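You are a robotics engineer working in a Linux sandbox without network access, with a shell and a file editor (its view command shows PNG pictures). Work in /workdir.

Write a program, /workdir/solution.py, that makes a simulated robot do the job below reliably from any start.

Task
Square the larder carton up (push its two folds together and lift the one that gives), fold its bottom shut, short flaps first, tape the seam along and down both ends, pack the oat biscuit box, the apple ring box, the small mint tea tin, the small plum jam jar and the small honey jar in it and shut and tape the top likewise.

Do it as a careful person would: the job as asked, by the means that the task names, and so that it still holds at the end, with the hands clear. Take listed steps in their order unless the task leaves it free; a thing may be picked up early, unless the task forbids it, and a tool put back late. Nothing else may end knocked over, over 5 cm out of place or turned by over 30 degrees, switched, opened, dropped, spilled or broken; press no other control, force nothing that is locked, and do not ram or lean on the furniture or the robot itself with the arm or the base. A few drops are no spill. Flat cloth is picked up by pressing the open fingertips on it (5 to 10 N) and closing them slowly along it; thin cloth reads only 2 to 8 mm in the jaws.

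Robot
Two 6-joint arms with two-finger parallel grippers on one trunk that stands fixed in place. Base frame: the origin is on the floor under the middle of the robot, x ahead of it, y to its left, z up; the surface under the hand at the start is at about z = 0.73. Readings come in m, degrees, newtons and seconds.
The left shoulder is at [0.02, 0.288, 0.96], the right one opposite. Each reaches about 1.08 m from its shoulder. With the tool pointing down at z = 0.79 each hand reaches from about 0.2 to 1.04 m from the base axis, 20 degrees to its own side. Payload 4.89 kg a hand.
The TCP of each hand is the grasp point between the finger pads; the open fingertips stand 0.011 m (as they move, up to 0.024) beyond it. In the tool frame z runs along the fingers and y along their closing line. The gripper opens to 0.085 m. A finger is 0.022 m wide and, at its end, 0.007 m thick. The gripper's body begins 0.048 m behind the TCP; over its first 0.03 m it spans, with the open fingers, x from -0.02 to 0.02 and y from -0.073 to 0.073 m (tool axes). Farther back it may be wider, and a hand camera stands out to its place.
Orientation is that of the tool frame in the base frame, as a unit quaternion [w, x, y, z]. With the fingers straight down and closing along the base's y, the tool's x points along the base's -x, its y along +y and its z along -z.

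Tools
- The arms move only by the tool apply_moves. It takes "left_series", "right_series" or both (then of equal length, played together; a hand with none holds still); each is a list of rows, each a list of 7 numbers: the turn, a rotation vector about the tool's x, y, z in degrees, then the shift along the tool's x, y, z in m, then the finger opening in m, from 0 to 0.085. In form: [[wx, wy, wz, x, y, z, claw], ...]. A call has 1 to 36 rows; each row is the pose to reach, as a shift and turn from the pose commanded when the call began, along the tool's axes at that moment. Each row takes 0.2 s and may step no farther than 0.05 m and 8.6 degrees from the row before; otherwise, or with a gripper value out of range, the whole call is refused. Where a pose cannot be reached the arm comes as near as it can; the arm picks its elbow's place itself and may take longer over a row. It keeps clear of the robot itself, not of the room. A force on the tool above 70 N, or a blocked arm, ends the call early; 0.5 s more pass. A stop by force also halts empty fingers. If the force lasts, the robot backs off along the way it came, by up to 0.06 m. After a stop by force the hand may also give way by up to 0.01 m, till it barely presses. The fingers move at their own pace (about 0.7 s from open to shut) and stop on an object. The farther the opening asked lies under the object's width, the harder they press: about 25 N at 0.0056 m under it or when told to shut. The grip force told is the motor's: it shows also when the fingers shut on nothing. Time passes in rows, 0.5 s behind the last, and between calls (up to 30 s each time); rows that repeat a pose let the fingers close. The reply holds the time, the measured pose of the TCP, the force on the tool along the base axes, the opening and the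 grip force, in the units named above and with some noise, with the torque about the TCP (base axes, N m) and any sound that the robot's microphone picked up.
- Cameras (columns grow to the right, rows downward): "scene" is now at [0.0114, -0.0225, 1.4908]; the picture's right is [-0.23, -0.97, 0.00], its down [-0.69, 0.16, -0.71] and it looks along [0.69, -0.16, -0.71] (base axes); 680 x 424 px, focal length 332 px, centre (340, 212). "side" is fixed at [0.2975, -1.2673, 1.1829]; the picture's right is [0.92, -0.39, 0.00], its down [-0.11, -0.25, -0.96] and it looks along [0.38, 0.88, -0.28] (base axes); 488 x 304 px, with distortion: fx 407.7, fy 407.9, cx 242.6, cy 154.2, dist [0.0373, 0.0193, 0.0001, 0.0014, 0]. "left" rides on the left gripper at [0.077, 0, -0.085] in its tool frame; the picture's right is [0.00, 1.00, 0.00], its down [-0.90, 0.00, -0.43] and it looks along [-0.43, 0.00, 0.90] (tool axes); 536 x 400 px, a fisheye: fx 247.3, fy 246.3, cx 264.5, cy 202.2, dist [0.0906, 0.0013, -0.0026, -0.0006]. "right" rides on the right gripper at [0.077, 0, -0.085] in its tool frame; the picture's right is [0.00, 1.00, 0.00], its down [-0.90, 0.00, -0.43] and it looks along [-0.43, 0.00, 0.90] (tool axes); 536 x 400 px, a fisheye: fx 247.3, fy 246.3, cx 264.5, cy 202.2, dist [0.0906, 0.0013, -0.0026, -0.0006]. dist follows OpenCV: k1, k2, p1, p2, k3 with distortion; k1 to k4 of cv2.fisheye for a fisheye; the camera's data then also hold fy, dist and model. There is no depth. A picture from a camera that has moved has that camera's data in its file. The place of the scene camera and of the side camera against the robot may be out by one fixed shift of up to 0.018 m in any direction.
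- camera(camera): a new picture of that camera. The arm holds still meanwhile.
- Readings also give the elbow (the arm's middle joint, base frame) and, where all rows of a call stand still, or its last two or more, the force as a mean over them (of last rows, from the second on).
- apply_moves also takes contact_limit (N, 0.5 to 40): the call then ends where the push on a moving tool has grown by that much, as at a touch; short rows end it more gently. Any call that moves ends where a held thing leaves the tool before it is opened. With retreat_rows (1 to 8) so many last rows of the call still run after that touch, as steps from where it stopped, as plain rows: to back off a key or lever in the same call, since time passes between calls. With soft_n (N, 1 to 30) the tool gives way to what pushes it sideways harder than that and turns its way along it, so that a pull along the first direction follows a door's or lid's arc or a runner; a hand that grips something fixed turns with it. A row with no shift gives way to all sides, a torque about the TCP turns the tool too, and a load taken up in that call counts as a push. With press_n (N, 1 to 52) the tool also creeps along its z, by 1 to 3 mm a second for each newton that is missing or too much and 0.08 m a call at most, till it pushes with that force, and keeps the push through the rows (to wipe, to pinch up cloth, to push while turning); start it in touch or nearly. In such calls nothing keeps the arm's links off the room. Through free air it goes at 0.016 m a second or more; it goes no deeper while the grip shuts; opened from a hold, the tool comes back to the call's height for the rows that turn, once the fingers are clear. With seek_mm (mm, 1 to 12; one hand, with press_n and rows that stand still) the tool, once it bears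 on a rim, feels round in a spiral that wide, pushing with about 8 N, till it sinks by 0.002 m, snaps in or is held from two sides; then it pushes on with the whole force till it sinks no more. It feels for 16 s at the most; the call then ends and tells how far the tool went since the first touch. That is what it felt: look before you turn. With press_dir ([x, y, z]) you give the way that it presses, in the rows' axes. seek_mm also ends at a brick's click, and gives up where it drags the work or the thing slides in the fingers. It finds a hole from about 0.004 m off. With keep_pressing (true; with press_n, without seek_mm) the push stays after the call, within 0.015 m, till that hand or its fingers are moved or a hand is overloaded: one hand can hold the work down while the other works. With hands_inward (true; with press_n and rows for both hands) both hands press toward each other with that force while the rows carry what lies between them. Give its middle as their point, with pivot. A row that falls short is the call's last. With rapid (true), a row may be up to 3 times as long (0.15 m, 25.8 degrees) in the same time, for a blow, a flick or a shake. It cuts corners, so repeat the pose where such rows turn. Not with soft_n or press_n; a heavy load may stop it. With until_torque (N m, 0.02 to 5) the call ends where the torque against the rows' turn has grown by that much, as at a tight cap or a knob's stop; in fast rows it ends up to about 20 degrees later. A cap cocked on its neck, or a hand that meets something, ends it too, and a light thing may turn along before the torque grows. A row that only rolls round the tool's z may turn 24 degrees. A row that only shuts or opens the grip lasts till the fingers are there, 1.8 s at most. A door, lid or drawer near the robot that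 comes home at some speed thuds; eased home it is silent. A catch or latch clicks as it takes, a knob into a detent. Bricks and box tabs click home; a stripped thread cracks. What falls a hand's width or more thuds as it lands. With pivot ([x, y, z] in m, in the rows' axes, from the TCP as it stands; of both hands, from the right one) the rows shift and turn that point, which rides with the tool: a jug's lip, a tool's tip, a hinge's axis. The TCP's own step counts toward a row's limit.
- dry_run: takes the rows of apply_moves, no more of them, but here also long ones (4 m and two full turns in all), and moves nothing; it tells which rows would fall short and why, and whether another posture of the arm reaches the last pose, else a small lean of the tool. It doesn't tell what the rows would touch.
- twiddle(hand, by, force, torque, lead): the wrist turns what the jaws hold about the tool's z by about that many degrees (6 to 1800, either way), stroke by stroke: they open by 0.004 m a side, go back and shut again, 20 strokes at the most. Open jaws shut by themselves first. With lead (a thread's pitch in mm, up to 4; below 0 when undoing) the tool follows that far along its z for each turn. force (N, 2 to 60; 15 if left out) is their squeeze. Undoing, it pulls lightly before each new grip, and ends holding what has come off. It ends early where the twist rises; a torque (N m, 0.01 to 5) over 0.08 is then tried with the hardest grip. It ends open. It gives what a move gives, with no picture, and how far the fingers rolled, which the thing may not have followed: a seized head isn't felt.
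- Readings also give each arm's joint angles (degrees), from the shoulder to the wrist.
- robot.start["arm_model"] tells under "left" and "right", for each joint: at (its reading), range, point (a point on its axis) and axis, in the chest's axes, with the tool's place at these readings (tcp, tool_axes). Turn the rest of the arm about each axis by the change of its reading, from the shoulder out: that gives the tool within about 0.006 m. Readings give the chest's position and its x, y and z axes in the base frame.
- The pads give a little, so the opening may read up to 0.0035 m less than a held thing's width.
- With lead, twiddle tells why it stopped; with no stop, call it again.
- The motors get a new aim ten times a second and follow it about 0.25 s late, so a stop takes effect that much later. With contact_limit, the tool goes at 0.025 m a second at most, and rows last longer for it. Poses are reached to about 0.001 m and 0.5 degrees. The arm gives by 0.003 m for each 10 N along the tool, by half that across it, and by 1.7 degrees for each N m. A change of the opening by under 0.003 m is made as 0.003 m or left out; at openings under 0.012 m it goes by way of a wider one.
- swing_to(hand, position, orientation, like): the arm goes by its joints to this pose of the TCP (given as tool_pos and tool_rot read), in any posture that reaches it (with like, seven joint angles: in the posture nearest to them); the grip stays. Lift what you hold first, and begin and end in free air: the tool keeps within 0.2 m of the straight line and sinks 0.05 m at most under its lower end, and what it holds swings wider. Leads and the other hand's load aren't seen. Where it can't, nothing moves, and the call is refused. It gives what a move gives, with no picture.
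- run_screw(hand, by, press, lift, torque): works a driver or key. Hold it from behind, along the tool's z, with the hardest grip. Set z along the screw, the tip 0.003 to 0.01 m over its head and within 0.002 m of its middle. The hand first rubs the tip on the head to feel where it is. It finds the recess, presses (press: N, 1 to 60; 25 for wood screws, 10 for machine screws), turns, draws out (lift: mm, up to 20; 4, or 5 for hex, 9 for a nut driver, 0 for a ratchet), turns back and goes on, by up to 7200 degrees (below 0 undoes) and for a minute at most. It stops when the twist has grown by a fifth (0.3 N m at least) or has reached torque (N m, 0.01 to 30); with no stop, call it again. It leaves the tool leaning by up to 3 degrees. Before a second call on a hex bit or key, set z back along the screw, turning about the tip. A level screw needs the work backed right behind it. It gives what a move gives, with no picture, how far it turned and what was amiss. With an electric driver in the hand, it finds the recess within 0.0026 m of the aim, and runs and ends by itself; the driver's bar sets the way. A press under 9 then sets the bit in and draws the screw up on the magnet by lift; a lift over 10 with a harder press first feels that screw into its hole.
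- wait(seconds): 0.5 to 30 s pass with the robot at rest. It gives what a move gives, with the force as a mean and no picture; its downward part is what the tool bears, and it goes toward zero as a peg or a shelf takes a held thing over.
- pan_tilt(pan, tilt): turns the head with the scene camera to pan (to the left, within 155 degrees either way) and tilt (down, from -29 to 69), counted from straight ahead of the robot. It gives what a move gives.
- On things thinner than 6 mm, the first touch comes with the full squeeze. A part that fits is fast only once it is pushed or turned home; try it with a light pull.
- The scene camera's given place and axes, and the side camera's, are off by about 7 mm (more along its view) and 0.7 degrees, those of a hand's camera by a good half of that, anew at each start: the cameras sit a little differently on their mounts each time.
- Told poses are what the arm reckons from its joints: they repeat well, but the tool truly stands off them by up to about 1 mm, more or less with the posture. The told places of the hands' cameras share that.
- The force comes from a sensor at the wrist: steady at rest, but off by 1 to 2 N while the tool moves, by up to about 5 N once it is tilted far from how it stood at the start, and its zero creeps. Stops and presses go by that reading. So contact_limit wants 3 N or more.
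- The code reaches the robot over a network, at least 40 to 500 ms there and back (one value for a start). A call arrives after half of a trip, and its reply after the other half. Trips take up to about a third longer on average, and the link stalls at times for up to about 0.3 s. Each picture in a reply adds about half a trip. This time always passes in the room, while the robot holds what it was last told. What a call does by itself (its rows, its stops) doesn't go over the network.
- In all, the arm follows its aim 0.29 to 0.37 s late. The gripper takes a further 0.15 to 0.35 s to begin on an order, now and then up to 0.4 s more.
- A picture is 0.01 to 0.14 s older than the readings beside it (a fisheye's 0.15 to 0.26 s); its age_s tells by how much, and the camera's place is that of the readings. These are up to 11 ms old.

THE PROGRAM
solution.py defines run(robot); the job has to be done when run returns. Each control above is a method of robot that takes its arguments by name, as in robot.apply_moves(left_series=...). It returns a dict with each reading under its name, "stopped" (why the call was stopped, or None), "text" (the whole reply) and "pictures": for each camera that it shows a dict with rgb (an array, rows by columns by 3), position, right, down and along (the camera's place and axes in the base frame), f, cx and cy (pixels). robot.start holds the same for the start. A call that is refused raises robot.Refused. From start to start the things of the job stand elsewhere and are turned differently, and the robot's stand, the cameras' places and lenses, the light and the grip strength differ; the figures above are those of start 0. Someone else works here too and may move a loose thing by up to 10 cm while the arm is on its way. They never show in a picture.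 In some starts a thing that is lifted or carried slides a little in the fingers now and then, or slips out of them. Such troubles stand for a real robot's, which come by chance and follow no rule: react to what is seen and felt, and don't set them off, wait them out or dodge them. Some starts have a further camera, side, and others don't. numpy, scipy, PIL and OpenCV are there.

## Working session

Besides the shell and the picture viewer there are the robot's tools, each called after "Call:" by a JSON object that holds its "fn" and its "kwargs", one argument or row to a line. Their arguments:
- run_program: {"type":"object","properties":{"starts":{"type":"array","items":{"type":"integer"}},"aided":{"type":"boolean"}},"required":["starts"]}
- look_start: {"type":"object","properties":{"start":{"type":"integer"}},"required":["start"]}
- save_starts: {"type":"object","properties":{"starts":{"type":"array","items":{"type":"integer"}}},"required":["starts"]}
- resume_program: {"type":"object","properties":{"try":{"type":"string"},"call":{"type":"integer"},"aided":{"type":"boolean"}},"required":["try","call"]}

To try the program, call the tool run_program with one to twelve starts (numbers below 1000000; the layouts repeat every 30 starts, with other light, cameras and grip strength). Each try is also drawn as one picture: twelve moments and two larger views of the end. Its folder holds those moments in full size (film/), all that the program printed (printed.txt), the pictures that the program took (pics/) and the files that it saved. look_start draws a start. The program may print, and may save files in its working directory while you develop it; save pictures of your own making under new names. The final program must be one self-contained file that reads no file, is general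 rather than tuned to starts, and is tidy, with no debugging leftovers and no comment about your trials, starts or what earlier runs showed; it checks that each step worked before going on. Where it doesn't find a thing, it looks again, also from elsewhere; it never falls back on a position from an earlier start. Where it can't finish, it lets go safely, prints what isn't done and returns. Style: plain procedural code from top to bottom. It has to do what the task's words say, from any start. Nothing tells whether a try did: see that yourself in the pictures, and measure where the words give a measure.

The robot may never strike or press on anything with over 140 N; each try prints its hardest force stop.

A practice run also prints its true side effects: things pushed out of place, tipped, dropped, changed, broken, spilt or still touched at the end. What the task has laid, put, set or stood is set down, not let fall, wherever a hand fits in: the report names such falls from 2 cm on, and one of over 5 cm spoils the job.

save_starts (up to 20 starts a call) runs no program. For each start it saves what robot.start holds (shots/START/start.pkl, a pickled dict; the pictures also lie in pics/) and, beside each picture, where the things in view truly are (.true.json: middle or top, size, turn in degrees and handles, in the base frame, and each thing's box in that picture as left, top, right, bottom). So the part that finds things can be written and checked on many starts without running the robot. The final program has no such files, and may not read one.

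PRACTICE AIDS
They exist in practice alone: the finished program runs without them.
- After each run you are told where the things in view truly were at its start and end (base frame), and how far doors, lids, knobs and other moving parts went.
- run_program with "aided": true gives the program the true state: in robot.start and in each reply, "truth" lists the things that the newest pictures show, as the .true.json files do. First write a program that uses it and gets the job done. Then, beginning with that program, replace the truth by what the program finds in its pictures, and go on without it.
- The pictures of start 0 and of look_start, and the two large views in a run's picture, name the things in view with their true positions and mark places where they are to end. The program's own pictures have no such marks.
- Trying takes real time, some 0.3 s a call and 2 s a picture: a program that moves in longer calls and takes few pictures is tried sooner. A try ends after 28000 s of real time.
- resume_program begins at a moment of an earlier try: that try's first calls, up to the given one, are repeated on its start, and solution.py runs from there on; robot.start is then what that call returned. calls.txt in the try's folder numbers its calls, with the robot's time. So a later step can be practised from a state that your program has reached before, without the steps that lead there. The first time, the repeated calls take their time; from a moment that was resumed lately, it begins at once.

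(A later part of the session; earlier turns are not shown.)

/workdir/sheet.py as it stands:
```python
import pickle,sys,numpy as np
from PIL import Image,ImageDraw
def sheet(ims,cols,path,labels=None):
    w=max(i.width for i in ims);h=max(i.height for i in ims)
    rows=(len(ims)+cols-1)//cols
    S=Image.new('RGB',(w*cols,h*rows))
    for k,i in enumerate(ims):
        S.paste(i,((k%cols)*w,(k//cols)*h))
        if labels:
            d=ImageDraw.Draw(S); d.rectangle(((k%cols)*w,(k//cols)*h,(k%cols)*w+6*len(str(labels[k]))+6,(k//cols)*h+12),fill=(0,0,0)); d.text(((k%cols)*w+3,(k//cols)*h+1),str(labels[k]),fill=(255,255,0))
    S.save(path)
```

Call:
{"fn": "run_program", "kwargs": {
  "starts": [7,10,11,12,13,14,15,16],
  "aided": true
}}

```text
start 7: the program ran to its end; ended at 525 s after 151 calls; force stops 0; side effects: none; picture: runs/054_start7/film.png
truly, at the start (base frame, m): larder carton middle [0.863, -0.306, 0.732], turned -95.0 degrees; oat biscuit box middle [0.87, 0.003, 0.761], turned 1.0 degrees; larder carton inside top [0.818, -0.302, 0.808], turned -95.0 degrees; apple ring box middle [0.847, 0.093, 0.765], turned 1.0 degrees; small mint tea tin middle [0.766, 0.002, 0.774], turned 1.0 degrees; small plum jam jar middle [0.781, -0.087, 0.771], turned 1.0 degrees; small honey jar middle [0.877, -0.086, 0.771], turned 1.0 degrees; larder carton back bottom flap middle [0.76, -0.447, 0.741], turned to 0.0 degrees (shut 90.0, open 0.0); larder carton right bottom flap middle [0.761, -0.482, 0.734], turned to -0.0 degrees (shut 90.0, open 0.0); larder goods board middle [0.828, 0.003, 0.735], turned 1.0 degrees; larder carton back wall middle [0.849, -0.455, 0.741], turned to 178.0 degrees (shut 90.0, open 0.0); larder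 carton front bottom flap middle [0.774, -0.297, 0.732], turned to 0.0 degrees (shut 90.0, open 0.0); larder carton left bottom flap middle [0.782, -0.263, 0.738], turned to 0.0 degrees (shut 90.0, open 0.0); larder carton left wall middle [0.866, -0.271, 0.738], turned to 2.0 degrees (shut 90.0, open 0.0); larder carton back top flap middle [0.937, -0.463, 0.741], turned to 0.0 degrees (shut 90.0, open 0.0)
truly, at the end (base frame, m): larder carton middle [0.904, -0.249, 0.856], turned 131.0 degrees; oat biscuit box middle [0.87, 0.003, 0.761], turned 1.0 degrees; larder carton inside top [0.846, -0.299, 0.901], turned 131.0 degrees; apple ring box middle [0.847, 0.093, 0.765], turned 1.0 degrees; small mint tea tin middle [0.766, 0.002, 0.774], turned 1.0 degrees; small plum jam jar middle [0.781, -0.087, 0.771], turned 1.0 degrees; small honey jar middle [0.877, -0.086, 0.771], turned 1.0 degrees
truly, parts that move: larder carton back bottom flap turns from 90 (shut) to 0 (open) degrees: 0 at the start, -5.8 to 90.3 on the way, 52.1 at the end; larder carton right bottom flap turns from 90 (shut) to 0 (open) degrees: -0 at the start, -0 to 104.2 on the way, 88.6 at the end; larder carton back wall turns from 90 (shut) to 0 (open) degrees: 178 at the start, 45 to 178 on the way, 90.1 at the end; larder carton front bottom flap turns from 90 (shut) to 0 (open) degrees: 0 at the start, 0 to 90.3 on the way, 52.7 at the end; larder carton left bottom flap turns from 90 (shut) to 0 (open) degrees: 0 at the start, 0 to 123.5 on the way, 87.2 at the end; larder carton left wall turns from 90 (shut) to 0 (open) degrees: 2 at the start, 2 to 135 on the way, 89.9 at the end; larder carton back top flap turns from 90 (shut) to 0 (open) degrees: 0 at the start, -1.9 to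 1 on the way, 0.9 at the end; larder carton front top flap turns from 90 (shut) to 0 (open) degrees: 0 at the start, 0 to 3.4 on the way, 0.6 at the end
#95 tape the bottom: the tape gun is not in the hand
#120 tape the bottom: the tape gun is not to be seen
#144 tape the bottom: the tape gun is not to be seen
GAVE UP tape the bottom

start 10: the program ran to its end; ended at 1481 s after 409 calls; force stops 0; side effects: none; picture: runs/054_start10/film.png
truly, at the start (base frame, m): larder carton middle [0.841, -0.201, 0.732], turned -71.0 degrees; oat biscuit box middle [0.931, 0.129, 0.761], turned 14.0 degrees; larder carton inside top [0.799, -0.215, 0.808], turned -71.0 degrees; apple ring box middle [0.888, 0.211, 0.765], turned 14.0 degrees; small mint tea tin middle [0.83, 0.105, 0.774], turned 14.0 degrees; small plum jam jar middle [0.864, 0.02, 0.771], turned 14.0 degrees; small honey jar middle [0.958, 0.043, 0.771], turned 14.0 degrees; larder carton front bottom flap middle [0.757, -0.23, 0.732], turned to 0.0 degrees (shut 90.0, open 0.0); larder carton left bottom flap middle [0.749, -0.195, 0.738], turned to 0.0 degrees (shut 90.0, open 0.0); larder carton back bottom flap middle [0.805, -0.372, 0.741], turned to 0.0 degrees (shut 90.0, open 0.0); larder carton left wall middle [0.83, -0.168, 0.738], turned to 2.0 degrees (shut 90.0, open 0.0)
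truly, at the end (base frame, m): larder carton middle [0.835, -0.207, 0.782], turned -45.0 degrees; oat biscuit box middle [0.737, -0.254, 0.758], turned 133.0 degrees; larder carton inside top [0.781, -0.261, 0.738], turned -45.0 degrees; apple ring box middle [0.805, -0.324, 0.762], turned -47.0 degrees; small mint tea tin middle [0.806, -0.235, 0.767], turned -45.0 degrees; small plum jam jar middle [0.764, -0.193, 0.768], turned 132.0 degrees; small honey jar middle [0.848, -0.285, 0.768], turned -39.0 degrees
truly, parts that move: larder carton front bottom flap turns from 90 (shut) to 0 (open) degrees: 0 at the start, -1 to 90.3 on the way, 90 at the end; larder carton left bottom flap turns from 90 (shut) to 0 (open) degrees: 0 at the start, 0 to 130 on the way, 89.7 at the end; larder carton back bottom flap turns from 90 (shut) to 0 (open) degrees: 0 at the start, -8.1 to 90.3 on the way, 90 at the end; larder carton left wall turns from 90 (shut) to 0 (open) degrees: 2 at the start, 2 to 135 on the way, 89.5 at the end; larder carton back wall turns from 90 (shut) to 0 (open) degrees: 178 at the start, 45 to 178 on the way, 90.5 at the end; larder carton back top flap turns from 90 (shut) to 0 (open) degrees: 0 at the start, -7.8 to 90.3 on the way, 90.2 at the end; larder carton front top flap turns from 90 (shut) to 0 (open) degrees: 0 at the start, 0 to 90.3 on the way, 90.3 at the end; larder carton left top flap turns from 90 (shut) to 0 (open) degrees: 0 at the start, 0 to 112.1 on the way, 89.9 at the end
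#224 pack the apple ring box: the apple ring box met something on the way into the carton
DONE 1480.7

start 11: the program ran to its end; ended at 662 s after 194 calls; force stops 0; side effects: none; picture: runs/054_start11/film.png
truly, at the start (base frame, m): larder carton middle [0.787, -0.259, 0.732], turned -96.0 degrees; oat biscuit box middle [0.791, -0.007, 0.761], turned -116.0 degrees; larder carton inside top [0.742, -0.254, 0.808], turned -96.0 degrees; apple ring box middle [0.882, -0.027, 0.765], turned -116.0 degrees; small mint tea tin middle [0.837, 0.087, 0.774], turned -116.0 degrees; small plum jam jar middle [0.751, 0.114, 0.771], turned -116.0 degrees; small honey jar middle [0.708, 0.028, 0.771], turned -116.0 degrees; larder carton back bottom flap middle [0.682, -0.398, 0.741], turned to 0.0 degrees (shut 90.0, open 0.0); larder carton right bottom flap middle [0.682, -0.434, 0.734], turned to -0.0 degrees (shut 90.0, open 0.0); larder carton back wall middle [0.77, -0.408, 0.741], turned to 178.0 degrees (shut 90.0, open 0.0); larder carton back top flap middle [0.859, -0.418, 0.741], turned to 0.0 degrees (shut 90.0, open 0.0); larder carton front bottom flap middle [0.698, -0.249, 0.732], turned to 0.0 degrees (shut 90.0, open 0.0); larder carton left bottom flap middle [0.706, -0.215, 0.738], turned to 0.0 degrees (shut 90.0, open 0.0); blue tape gun middle [0.756, -0.663, 0.759], turned -6.0 degrees; larder carton left wall middle [0.791, -0.224, 0.738], turned to 2.0 degrees (shut 90.0, open 0.0); larder goods board middle [0.81, 0.031, 0.735], turned -116.0 degrees
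truly, at the end (base frame, m): larder carton middle [0.789, -0.202, 0.782], turned -45.0 degrees; oat biscuit box middle [0.773, 0.018, 0.761], turned -117.0 degrees; larder carton inside top [0.735, -0.256, 0.738], turned -45.0 degrees; apple ring box middle [0.882, -0.027, 0.765], turned -116.0 degrees; small mint tea tin middle [0.837, 0.087, 0.774], turned -116.0 degrees; small plum jam jar middle [0.751, 0.114, 0.771], turned -116.0 degrees; small honey jar middle [0.708, 0.028, 0.771], turned -116.0 degrees; larder carton back top flap middle [0.681, -0.311, 0.871], turned to -0.1 degrees (shut 90.0, open 0.0)
truly, parts that move: larder carton back bottom flap turns from 90 (shut) to 0 (open) degrees: 0 at the start, -6.9 to 90.3 on the way, 90.2 at the end; larder carton right bottom flap turns from 90 (shut) to 0 (open) degrees: -0 at the start, -0 to 109.7 on the way, 89.9 at the end; larder carton back wall turns from 90 (shut) to 0 (open) degrees: 178 at the start, 45 to 178 on the way, 90.4 at the end; larder carton back top flap turns from 90 (shut) to 0 (open) degrees: 0 at the start, -6.4 to 1.6 on the way, -0.1 at the end; larder carton front bottom flap turns from 90 (shut) to 0 (open) degrees: 0 at the start, 0 to 90.3 on the way, 90.2 at the end; larder carton left bottom flap turns from 90 (shut) to 0 (open) degrees: 0 at the start, 0 to 135.6 on the way, 89.9 at the end; larder carton left wall turns from 90 (shut) to 0 (open) degrees: 2 at the start, 2 to 135 on the way, 89.6 at the end; larder carton front top flap turns from 90 (shut) to 0 (open) degrees: 0 at the start, 0 to 4.9 on the way, 1.2 at the end
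#171 pack the oat biscuit box: the fingers met something on the way to the oat biscuit box
#182 pack the oat biscuit box: the oat biscuit box is out of reach
#191 pack the oat biscuit box: the oat biscuit box is out of reach
GAVE UP pack the oat biscuit box

start 12: the program ran to its end; ended at 1289 s after 360 calls; force stops 0; side effects: none; picture: runs/054_start12/film.png
truly, at the start (base frame, m): larder carton middle [0.74, -0.285, 0.732], turned -90.0 degrees; oat biscuit box middle [0.73, -0.061, 0.761], turned -105.0 degrees; larder carton inside top [0.695, -0.285, 0.808], turned -90.0 degrees; apple ring box middle [0.823, -0.062, 0.765], turned -105.0 degrees; small mint tea tin middle [0.757, 0.04, 0.774], turned -105.0 degrees; small plum jam jar middle [0.666, 0.049, 0.771], turned -105.0 degrees; small honey jar middle [0.642, -0.044, 0.771], turned -105.0 degrees; larder goods board middle [0.741, -0.02, 0.735], turned -105.0 degrees; larder carton back bottom flap middle [0.651, -0.435, 0.741], turned to 0.0 degrees (shut 90.0, open 0.0); larder carton right bottom flap middle [0.655, -0.47, 0.734], turned to -0.0 degrees (shut 90.0, open 0.0); larder carton back wall middle [0.74, -0.435, 0.741], turned to 178.0 degrees (shut 90.0, open 0.0); larder carton front bottom flap middle [0.651, -0.285, 0.732], turned to 0.0 degrees (shut 90.0, open 0.0); larder carton left bottom flap middle [0.655, -0.25, 0.738], turned to 0.0 degrees (shut 90.0, open 0.0); larder carton back top flap middle [0.829, -0.435, 0.741], turned to 0.0 degrees (shut 90.0, open 0.0); larder carton left wall middle [0.74, -0.25, 0.738], turned to 2.0 degrees (shut 90.0, open 0.0); larder carton front top flap middle [0.829, -0.285, 0.732], turned to 0.0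 degrees (shut 90.0, open 0.0)
truly, at the end (base frame, m): larder carton middle [0.787, -0.27, 0.782], turned -45.0 degrees; oat biscuit box middle [0.681, -0.311, 0.758], turned 134.0 degrees; larder carton inside top [0.733, -0.325, 0.738], turned -45.0 degrees; apple ring box middle [0.75, -0.382, 0.762], turned 134.0 degrees; small mint tea tin middle [0.757, -0.302, 0.767], turned 44.0 degrees; small plum jam jar middle [0.712, -0.26, 0.768], turned -3.0 degrees; small honey jar middle [0.801, -0.345, 0.768], turned -172.0 degrees
truly, parts that move: larder carton back bottom flap turns from 90 (shut) to 0 (open) degrees: 0 at the start, -6.7 to 90.3 on the way, 90 at the end; larder carton right bottom flap turns from 90 (shut) to 0 (open) degrees: -0 at the start, -0 to 110.1 on the way, 89.7 at the end; larder carton back wall turns from 90 (shut) to 0 (open) degrees: 178 at the start, 45 to 178 on the way, 90.3 at the end; larder carton front bottom flap turns from 90 (shut) to 0 (open) degrees: 0 at the start, -1.6 to 90.3 on the way, 90 at the end; larder carton left bottom flap turns from 90 (shut) to 0 (open) degrees: 0 at the start, 0 to 128.1 on the way, 89.7 at the end; larder carton back top flap turns from 90 (shut) to 0 (open) degrees: 0 at the start, -7 to 90.3 on the way, 90.2 at the end; larder carton left wall turns from 90 (shut) to 0 (open) degrees: 2 at the start, 2 to 135 on the way, 89.7 at the end; larder carton front top flap turns from 90 (shut) to 0 (open) degrees: 0 at the start, 0 to 90.3 on the way, 90.2 at the end
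#191 pack the apple ring box: the fingers met something on the way to the apple ring box
DONE 1289.0

start 13: the program ran to its end; ended at 1274 s after 371 calls; force stops 0; side effects: none; picture: runs/054_start13/film.png
truly, at the start (base frame, m): larder carton middle [0.758, -0.179, 0.732], turned -99.0 degrees; oat biscuit box middle [0.738, 0.123, 0.761], turned -168.0 degrees; larder carton inside top [0.714, -0.172, 0.808], turned -99.0 degrees; apple ring box middle [0.779, 0.04, 0.765], turned -168.0 degrees; small mint tea tin middle [0.84, 0.145, 0.774], turned -168.0 degrees; small plum jam jar middle [0.807, 0.23, 0.771], turned -168.0 degrees; small honey jar middle [0.713, 0.21, 0.771], turned -168.0 degrees; larder carton back bottom flap middle [0.647, -0.313, 0.741], turned to 0.0 degrees (shut 90.0, open 0.0); larder carton front bottom flap middle [0.67, -0.165, 0.732], turned to 0.0 degrees (shut 90.0, open 0.0); larder carton left bottom flap middle [0.679, -0.131, 0.738], turned to 0.0 degrees (shut 90.0, open 0.0); larder carton right bottom flap middle [0.645, -0.349, 0.734], turned to -0.0 degrees (shut 90.0, open 0.0); larder carton back wall middle [0.735, -0.327, 0.741], turned to 178.0 degrees (shut 90.0, open 0.0); larder carton left wall middle [0.763, -0.144, 0.738], turned to 2.0 degrees (shut 90.0, open 0.0); larder goods board middle [0.779, 0.132, 0.735], turned -168.0 degrees; larder carton back top flap middle [0.822, -0.34, 0.741], turned to 0.0 degrees (shut 90.0, open 0.0); larder carton front top flap middle [0.845, -0.192, 0.732], turned to 0.0 degrees (shut 90.0, open 0.0)
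truly, at the end (base frame, m): larder carton middle [0.782, -0.124, 0.782], turned -45.0 degrees; oat biscuit box middle [0.673, -0.168, 0.758], turned -51.0 degrees; larder carton inside top [0.728, -0.178, 0.738], turned -45.0 degrees; apple ring box middle [0.743, -0.239, 0.762], turned 133.0 degrees; small mint tea tin middle [0.752, -0.152, 0.767], turned 134.0 degrees; small plum jam jar middle [0.708, -0.107, 0.768], turned -67.0 degrees; small honey jar middle [0.801, -0.198, 0.768], turned 109.0 degrees
truly, parts that move: larder carton back bottom flap turns from 90 (shut) to 0 (open) degrees: 0 at the start, -6.5 to 90.3 on the way, 90 at the end; larder carton front bottom flap turns from 90 (shut) to 0 (open) degrees: 0 at the start, 0 to 90.3 on the way, 90 at the end; larder carton left bottom flap turns from 90 (shut) to 0 (open) degrees: 0 at the start, 0 to 131.9 on the way, 89.7 at the end; larder carton right bottom flap turns from 90 (shut) to 0 (open) degrees: -0 at the start, -0 to 113.2 on the way, 89.7 at the end; larder carton back wall turns from 90 (shut) to 0 (open) degrees: 178 at the start, 45 to 178 on the way, 90.8 at the end; larder carton left wall turns from 90 (shut) to 0 (open) degrees: 2 at the start, 2 to 135 on the way, 89.2 at the end; larder carton back top flap turns from 90 (shut) to 0 (open) degrees: 0 at the start, -7 to 90.3 on the way, 52.5 at the end; larder carton front top flap turns from 90 (shut) to 0 (open) degrees: 0 at the start, 0 to 90.3 on the way, 72.2 at the end
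#298 tape the top: the tape gun is not in the hand
#327 tape the top: the tape gun is not in the hand
#356 tape the top: the tape gun is not in the hand
GAVE UP tape the top

start 14: the program ran to its end; ended at 866 s after 246 calls; force stops 0; side effects: none; picture: runs/054_start14/film.png
truly, at the start (base frame, m): oat biscuit box middle [0.877, -0.007, 0.761], turned -123.0 degrees; larder carton inside top [0.778, -0.259, 0.808], turned -92.0 degrees; apple ring box middle [0.964, -0.038, 0.765], turned -123.0 degrees; small mint tea tin middle [0.934, 0.08, 0.774], turned -123.0 degrees; small plum jam jar middle [0.851, 0.117, 0.771], turned -123.0 degrees; small honey jar middle [0.799, 0.037, 0.771], turned -123.0 degrees; larder carton back bottom flap middle [0.727, -0.407, 0.741], turned to 0.0 degrees (shut 90.0, open 0.0); larder carton right bottom flap middle [0.729, -0.442, 0.734], turned to -0.0 degrees (shut 90.0, open 0.0); larder carton front bottom flap middle [0.734, -0.257, 0.732], turned to 0.0 degrees (shut 90.0, open 0.0); larder carton left bottom flap middle [0.739, -0.222, 0.738], turned to 0.0 degrees (shut 90.0, open 0.0); larder carton back wall middle [0.816, -0.411, 0.741], turned to 178.0 degrees (shut 90.0, open 0.0); larder carton right wall middle [0.814, -0.446, 0.734], turned to 2.0 degrees (shut 90.0, open 0.0); larder carton left wall middle [0.824, -0.226, 0.738], turned to 2.0 degrees (shut 90.0, open 0.0); larder goods board middle [0.9, 0.028, 0.735], turned -123.0 degrees
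truly, at the end (base frame, m): larder carton middle [0.831, -0.224, 0.782], turned -45.0 degrees; oat biscuit box middle [0.726, -0.266, 0.758], turned -46.0 degrees; larder carton inside top [0.777, -0.278, 0.738], turned -45.0 degrees; apple ring box middle [0.791, -0.341, 0.762], turned 135.0 degrees; small mint tea tin middle [0.778, 0.16, 0.764], turned -124.0 degrees; small plum jam jar middle [0.851, 0.117, 0.771], turned -123.0 degrees; small honey jar middle [0.799, 0.037, 0.771], turned -123.0 degrees
truly, parts that move: larder carton back bottom flap turns from 90 (shut) to 0 (open) degrees: 0 at the start, -6.7 to 90.3 on the way, 90.2 at the end; larder carton right bottom flap turns from 90 (shut) to 0 (open) degrees: -0 at the start, -0 to 114.4 on the way, 89.9 at the end; larder carton front bottom flap turns from 90 (shut) to 0 (open) degrees: 0 at the start, 0 to 90.3 on the way, 90.2 at the end; larder carton left bottom flap turns from 90 (shut) to 0 (open) degrees: 0 at the start, 0 to 129.7 on the way, 89.9 at the end; larder carton back wall turns from 90 (shut) to 0 (open) degrees: 178 at the start, 45 to 178 on the way, 91 at the end; larder carton right wall turns from 90 (shut) to 0 (open) degrees: 2 at the start, 2 to 135 on the way, 89 at the end; larder carton left wall turns from 90 (shut) to 0 (open) degrees: 2 at the start, 2 to 135 on the way, 89 at the end; larder carton back top flap turns from 90 (shut) to 0 (open) degrees: 0 at the start, -6.1 to 1.5 on the way, 0.1 at the end
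#215 pack the mint tea tin: the mint tea tin is no longer where it was
#228 pack the mint tea tin: the mint tea tin is no longer where it was
#241 pack the mint tea tin: the mint tea tin is no longer where it was
GAVE UP pack the mint tea tin

start 15: the program ran to its end; ended at 1219 s after 341 calls; force stops 0; side effects: none; picture: runs/054_start15/film.png
truly, at the start (base frame, m): larder carton middle [0.766, -0.133, 0.732], turned -67.0 degrees; oat biscuit box middle [0.817, 0.2, 0.761], turned 32.0 degrees; larder carton inside top [0.725, -0.15, 0.808], turned -67.0 degrees; apple ring box middle [0.751, 0.264, 0.765], turned 32.0 degrees; small mint tea tin middle [0.729, 0.145, 0.774], turned 32.0 degrees; small plum jam jar middle [0.788, 0.076, 0.771], turned 32.0 degrees; small honey jar middle [0.87, 0.126, 0.771], turned 32.0 degrees; larder carton back bottom flap middle [0.742, -0.305, 0.741], turned to 0.0 degrees (shut 90.0, open 0.0); larder carton front bottom flap middle [0.684, -0.167, 0.732], turned to 0.0 degrees (shut 90.0, open 0.0); larder carton left bottom flap middle [0.674, -0.133, 0.738], turned to 0.0 degrees (shut 90.0, open 0.0); larder carton back wall middle [0.824, -0.271, 0.741], turned to 178.0 degrees (shut 90.0, open 0.0); larder carton left wall middle [0.752, -0.1, 0.738], turned to 2.0 degrees (shut 90.0, open 0.0); larder goods board middle [0.781, 0.177, 0.735], turned 32.0 degrees; larder carton back top flap middle [0.906, -0.236, 0.741], turned to 0.0 degrees (shut 90.0, open 0.0); larder carton front top flap middle [0.848, -0.098, 0.732], turned to 0.0 degrees (shut 90.0, open 0.0); larder carton left top flap middle [0.831, -0.067, 0.738], turned to 0.0 degrees (shut 90.0, open 0.0)
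truly, at the end (base frame, m): larder carton middle [0.844, -0.188, 0.782], turned -45.0 degrees; oat biscuit box middle [0.736, -0.228, 0.758], turned 134.0 degrees; larder carton inside top [0.79, -0.242, 0.738], turned -45.0 degrees; apple ring box middle [0.798, -0.303, 0.762], turned -45.0 degrees; small mint tea tin middle [0.813, -0.222, 0.767], turned 43.0 degrees; small plum jam jar middle [0.768, -0.177, 0.768], turned 138.0 degrees; small honey jar middle [0.854, -0.266, 0.768], turned -33.0 degrees
truly, parts that move: larder carton back bottom flap turns from 90 (shut) to 0 (open) degrees: 0 at the start, -5.3 to 90.3 on the way, 90 at the end; larder carton front bottom flap turns from 90 (shut) to 0 (open) degrees: 0 at the start, -0.5 to 90.3 on the way, 90 at the end; larder carton left bottom flap turns from 90 (shut) to 0 (open) degrees: 0 at the start, 0 to 127.7 on the way, 89.7 at the end; larder carton back wall turns from 90 (shut) to 0 (open) degrees: 178 at the start, 45 to 178 on the way, 90.2 at the end; larder carton left wall turns from 90 (shut) to 0 (open) degrees: 2 at the start, 2 to 135 on the way, 89.8 at the end; larder carton back top flap turns from 90 (shut) to 0 (open) degrees: 0 at the start, -6.3 to 90.3 on the way, 90.2 at the end; larder carton front top flap turns from 90 (shut) to 0 (open) degrees: 0 at the start, -1.1 to 90.3 on the way, 90.3 at the end; larder carton left top flap turns from 90 (shut) to 0 (open) degrees: 0 at the start, 0 to 112 on the way, 90 at the end
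DONE 1219.1

start 16: the program ran to its end; ended at 1210 s after 353 calls; force stops 0; side effects: none; picture: runs/054_start16/film.png
truly, at the start (base frame, m): larder carton middle [0.79, -0.135, 0.732], turned -90.0 degrees; oat biscuit box middle [0.812, 0.143, 0.761], turned -16.0 degrees; larder carton inside top [0.745, -0.135, 0.808], turned -90.0 degrees; apple ring box middle [0.817, 0.236, 0.765], turned -16.0 degrees; small mint tea tin middle [0.713, 0.172, 0.774], turned -16.0 degrees; small plum jam jar middle [0.701, 0.082, 0.771], turned -16.0 degrees; small honey jar middle [0.793, 0.055, 0.771], turned -16.0 degrees; larder goods board middle [0.772, 0.155, 0.735], turned -16.0 degrees; larder carton back bottom flap middle [0.701, -0.285, 0.741], turned to 0.0 degrees (shut 90.0, open 0.0); larder carton right bottom flap middle [0.705, -0.32, 0.734], turned to -0.0 degrees (shut 90.0, open 0.0); larder carton left bottom flap middle [0.705, -0.1, 0.738], turned to 0.0 degrees (shut 90.0, open 0.0); larder carton front bottom flap middle [0.701, -0.135, 0.732], turned to 0.0 degrees (shut 90.0, open 0.0); larder carton left wall middle [0.79, -0.1, 0.738], turned to 2.0 degrees (shut 90.0, open 0.0)
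truly, at the end (base frame, m): larder carton middle [0.845, -0.176, 0.782], turned -45.0 degrees; oat biscuit box middle [0.738, -0.219, 0.758], turned 135.0 degrees; larder carton inside top [0.79, -0.23, 0.738], turned -45.0 degrees; apple ring box middle [0.801, -0.294, 0.762], turned -43.0 degrees; small mint tea tin middle [0.814, -0.209, 0.767], turned -45.0 degrees; small plum jam jar middle [0.766, -0.169, 0.768], turned 85.0 degrees; small honey jar middle [0.853, -0.254, 0.768], turned -81.0 degrees
truly, parts that move: larder carton back bottom flap turns from 90 (shut) to 0 (open) degrees: 0 at the start, -7.9 to 90.3 on the way, 90 at the end; larder carton right bottom flap turns from 90 (shut) to 0 (open) degrees: -0 at the start, -0 to 115.7 on the way, 89.7 at the end; larder carton left bottom flap turns from 90 (shut) to 0 (open) degrees: 0 at the start, 0 to 126.5 on the way, 89.7 at the end; larder carton front bottom flap turns from 90 (shut) to 0 (open) degrees: 0 at the start, 0 to 90.3 on the way, 90 at the end; larder carton left wall turns from 90 (shut) to 0 (open) degrees: 2 at the start, 2 to 135 on the way, 89.8 at the end; larder carton back wall turns from 90 (shut) to 0 (open) degrees: 178 at the start, 45 to 178 on the way, 90.2 at the end; larder carton front top flap turns from 90 (shut) to 0 (open) degrees: 0 at the start, 0 to 90.3 on the way, 90.3 at the end; larder carton left top flap turns from 90 (shut) to 0 (open) degrees: 0 at the start, 0 to 112 on the way, 90 at the end
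DONE 1209.7
```

```bash
cd /workdir
grep -A14 "== tape the bottom" runs/054_start7/log.txt | tail -10 | cut -c1-170; grep "gun:" runs/054_start7/log.txt | tail -3;  echo; grep -A16 "== tape the top" runs/054_start13/log.txt | tail -12| cut -c1-170; grep -h "in hand:" runs/05[34]_start*/log.txt | awk '{printf "%s ", $NF=="" ? $(NF-1) : $NF}'; python3 - <<'EOF'
import glob
from sheet import *
fs=sorted(glob.glob('runs/054_start7/o_*in_hand*'))[:1]+sorted(glob.glob('runs/054_start13/o_*in_hand*'))[3:4]+sorted(glob.glob('runs/054_start7/o_1*_gun.png'))[:1]+sorted(glob.glob('runs/054_start14/o_*close_look*'))[-1:]+sorted(glob.glob('runs/054_start11/o_17*fail_right*'))+sorted(glob.glob('runs/054_start11/o_18*fail_scene*'))
ims=[Image.open(f).convert('RGB') for f in fs]
ims=[i.crop((150,30,600,330)).resize((536,400),Image.LANCZOS) if 'scene' in f else i for i,f in zip(ims,fs)]
sheet(ims,3,'/tmp/v.png',[f[5:] for f in fs])
EOF
```

```text
     truth bbf=90 btf=1 bw=90 fbf=90 lbf=90 ltf=0 lw=90 rbf=90 [0.936, -0.283, 0.856] 132.0 90
  #91 332s gun: [0.958 -0.6749 -5.3] 0.509 
     truth blue tape gun [0.955, -0.676, 0.759] -6.0
  #94 341s gun grip: 0.022 [1.9 -1.3 2.1] 
  #95 341s in hand: 41.9 [-54.0 -20.1 3.6] 0.3342 
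FAILED at #95 tape the bottom: Failed('the tape gun is not in the hand') @tape:1069 take_gun:879 gun_in_hand:898
     truth bbf=90 btf=1 bw=90 fbf=90 lbf=90 rbf=90 rtf=-0 rw=90 [0.936, -0.283, 0.856] 132.0 90
     moved arder carton by [-0.012 0.012 0] to [0.924, -0.271, 0.856] 132.0 90
  #101 352s in hand: 41.9 [-54.2 -19.8 3.4] 0.3785 
put down: the tape gun is not in the hand
  #142 500s gun: [0.8745 -0.7484 -43.9] 0.07657 
  #144 507s gun: [0.8713 -0.6951 -27.0] 0.1378 
FAILED at #144 tape the bottom: Failed('the tape gun is not to be seen') @tape:1069 take_gun:861 find_gun:830

  #292 1030s carton: [0.7311 -0.1786 -45.2] 0.7645 
     truth bbf=90 btf=90 bw=91 fbf=90 ftf=90 lbf=90 ltf=90 lw=89 rtf=90 [0.783, -0.124, 0.782] -45.0 90
  #294 1035s gun: [0.7811 -0.5813 0.7087] 0.5033 
  #297 1044s gun grip: 0.0224 [0.3 -1.2 1.1] 
     moved lue tape gun by [0.255 -0.403 -0.369] to [0.777, -0.58, 0.759] 1.0 0
  #298 1044s in hand: 44.6 [-53.3 -19.0 -2.7] 0.3528 
FAILED at #298 tape the top: Failed('the tape gun is not in the hand') @tape:1069 take_gun:879 gun_in_hand:898
     truth bbf=90 btf=90 bw=91 fbf=90 ftf=90 lbf=90 ltf=90 lw=89 [0.783, -0.124, 0.782] -45.0 90
  #302 STOP stopped in row 4 (left hand): the held thing left the tool; the commanded pose is now the measured one
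  #305 1056s in hand: 43.0 [-53.1 -19.3 -1.1] 0.4416 
  #309 1078s gun down: [-0.6 -0.6 -5.7] 
  #315 1096s carton: [0.7293 -0.1782 -45.2 53.7 53.8] 0.8562 
0.8263 0.7927 0.6787 0.8675 0.7741 0.6683 0.6772 0.7547 0.6209 0.5827 0.7551 0.7199 0.6158 0.7414 0.6449 0.8344 0.7904 0.7369 0.8395 0.7727 0.6884 0.811 0.7621 0.6696 0.8003 0.6105 0.609 0.8125 0.7232 0.6682 0.7959 0.7248 0.6343 0.7928 0.7697 0.6483 0.4658 0.6765 0.6456 0.4594 0.698 0.5799 0.8318 0.7661 0.7207 0.7199 0.7642 0.6442 0.7481 0.7796 0.7156 0.4181 0.7238 0.6568 0.3528 0.4416 0.3544 0.4471 0.3032 0.4179 0.8157 0.7512 0.7171 0.7341 0.7207 0.6166 0.715 0.7609 0.6316 0.6779 0.7286 0.7208 0.6839 0.7654 0.7617 0.3342 0.3785 
```

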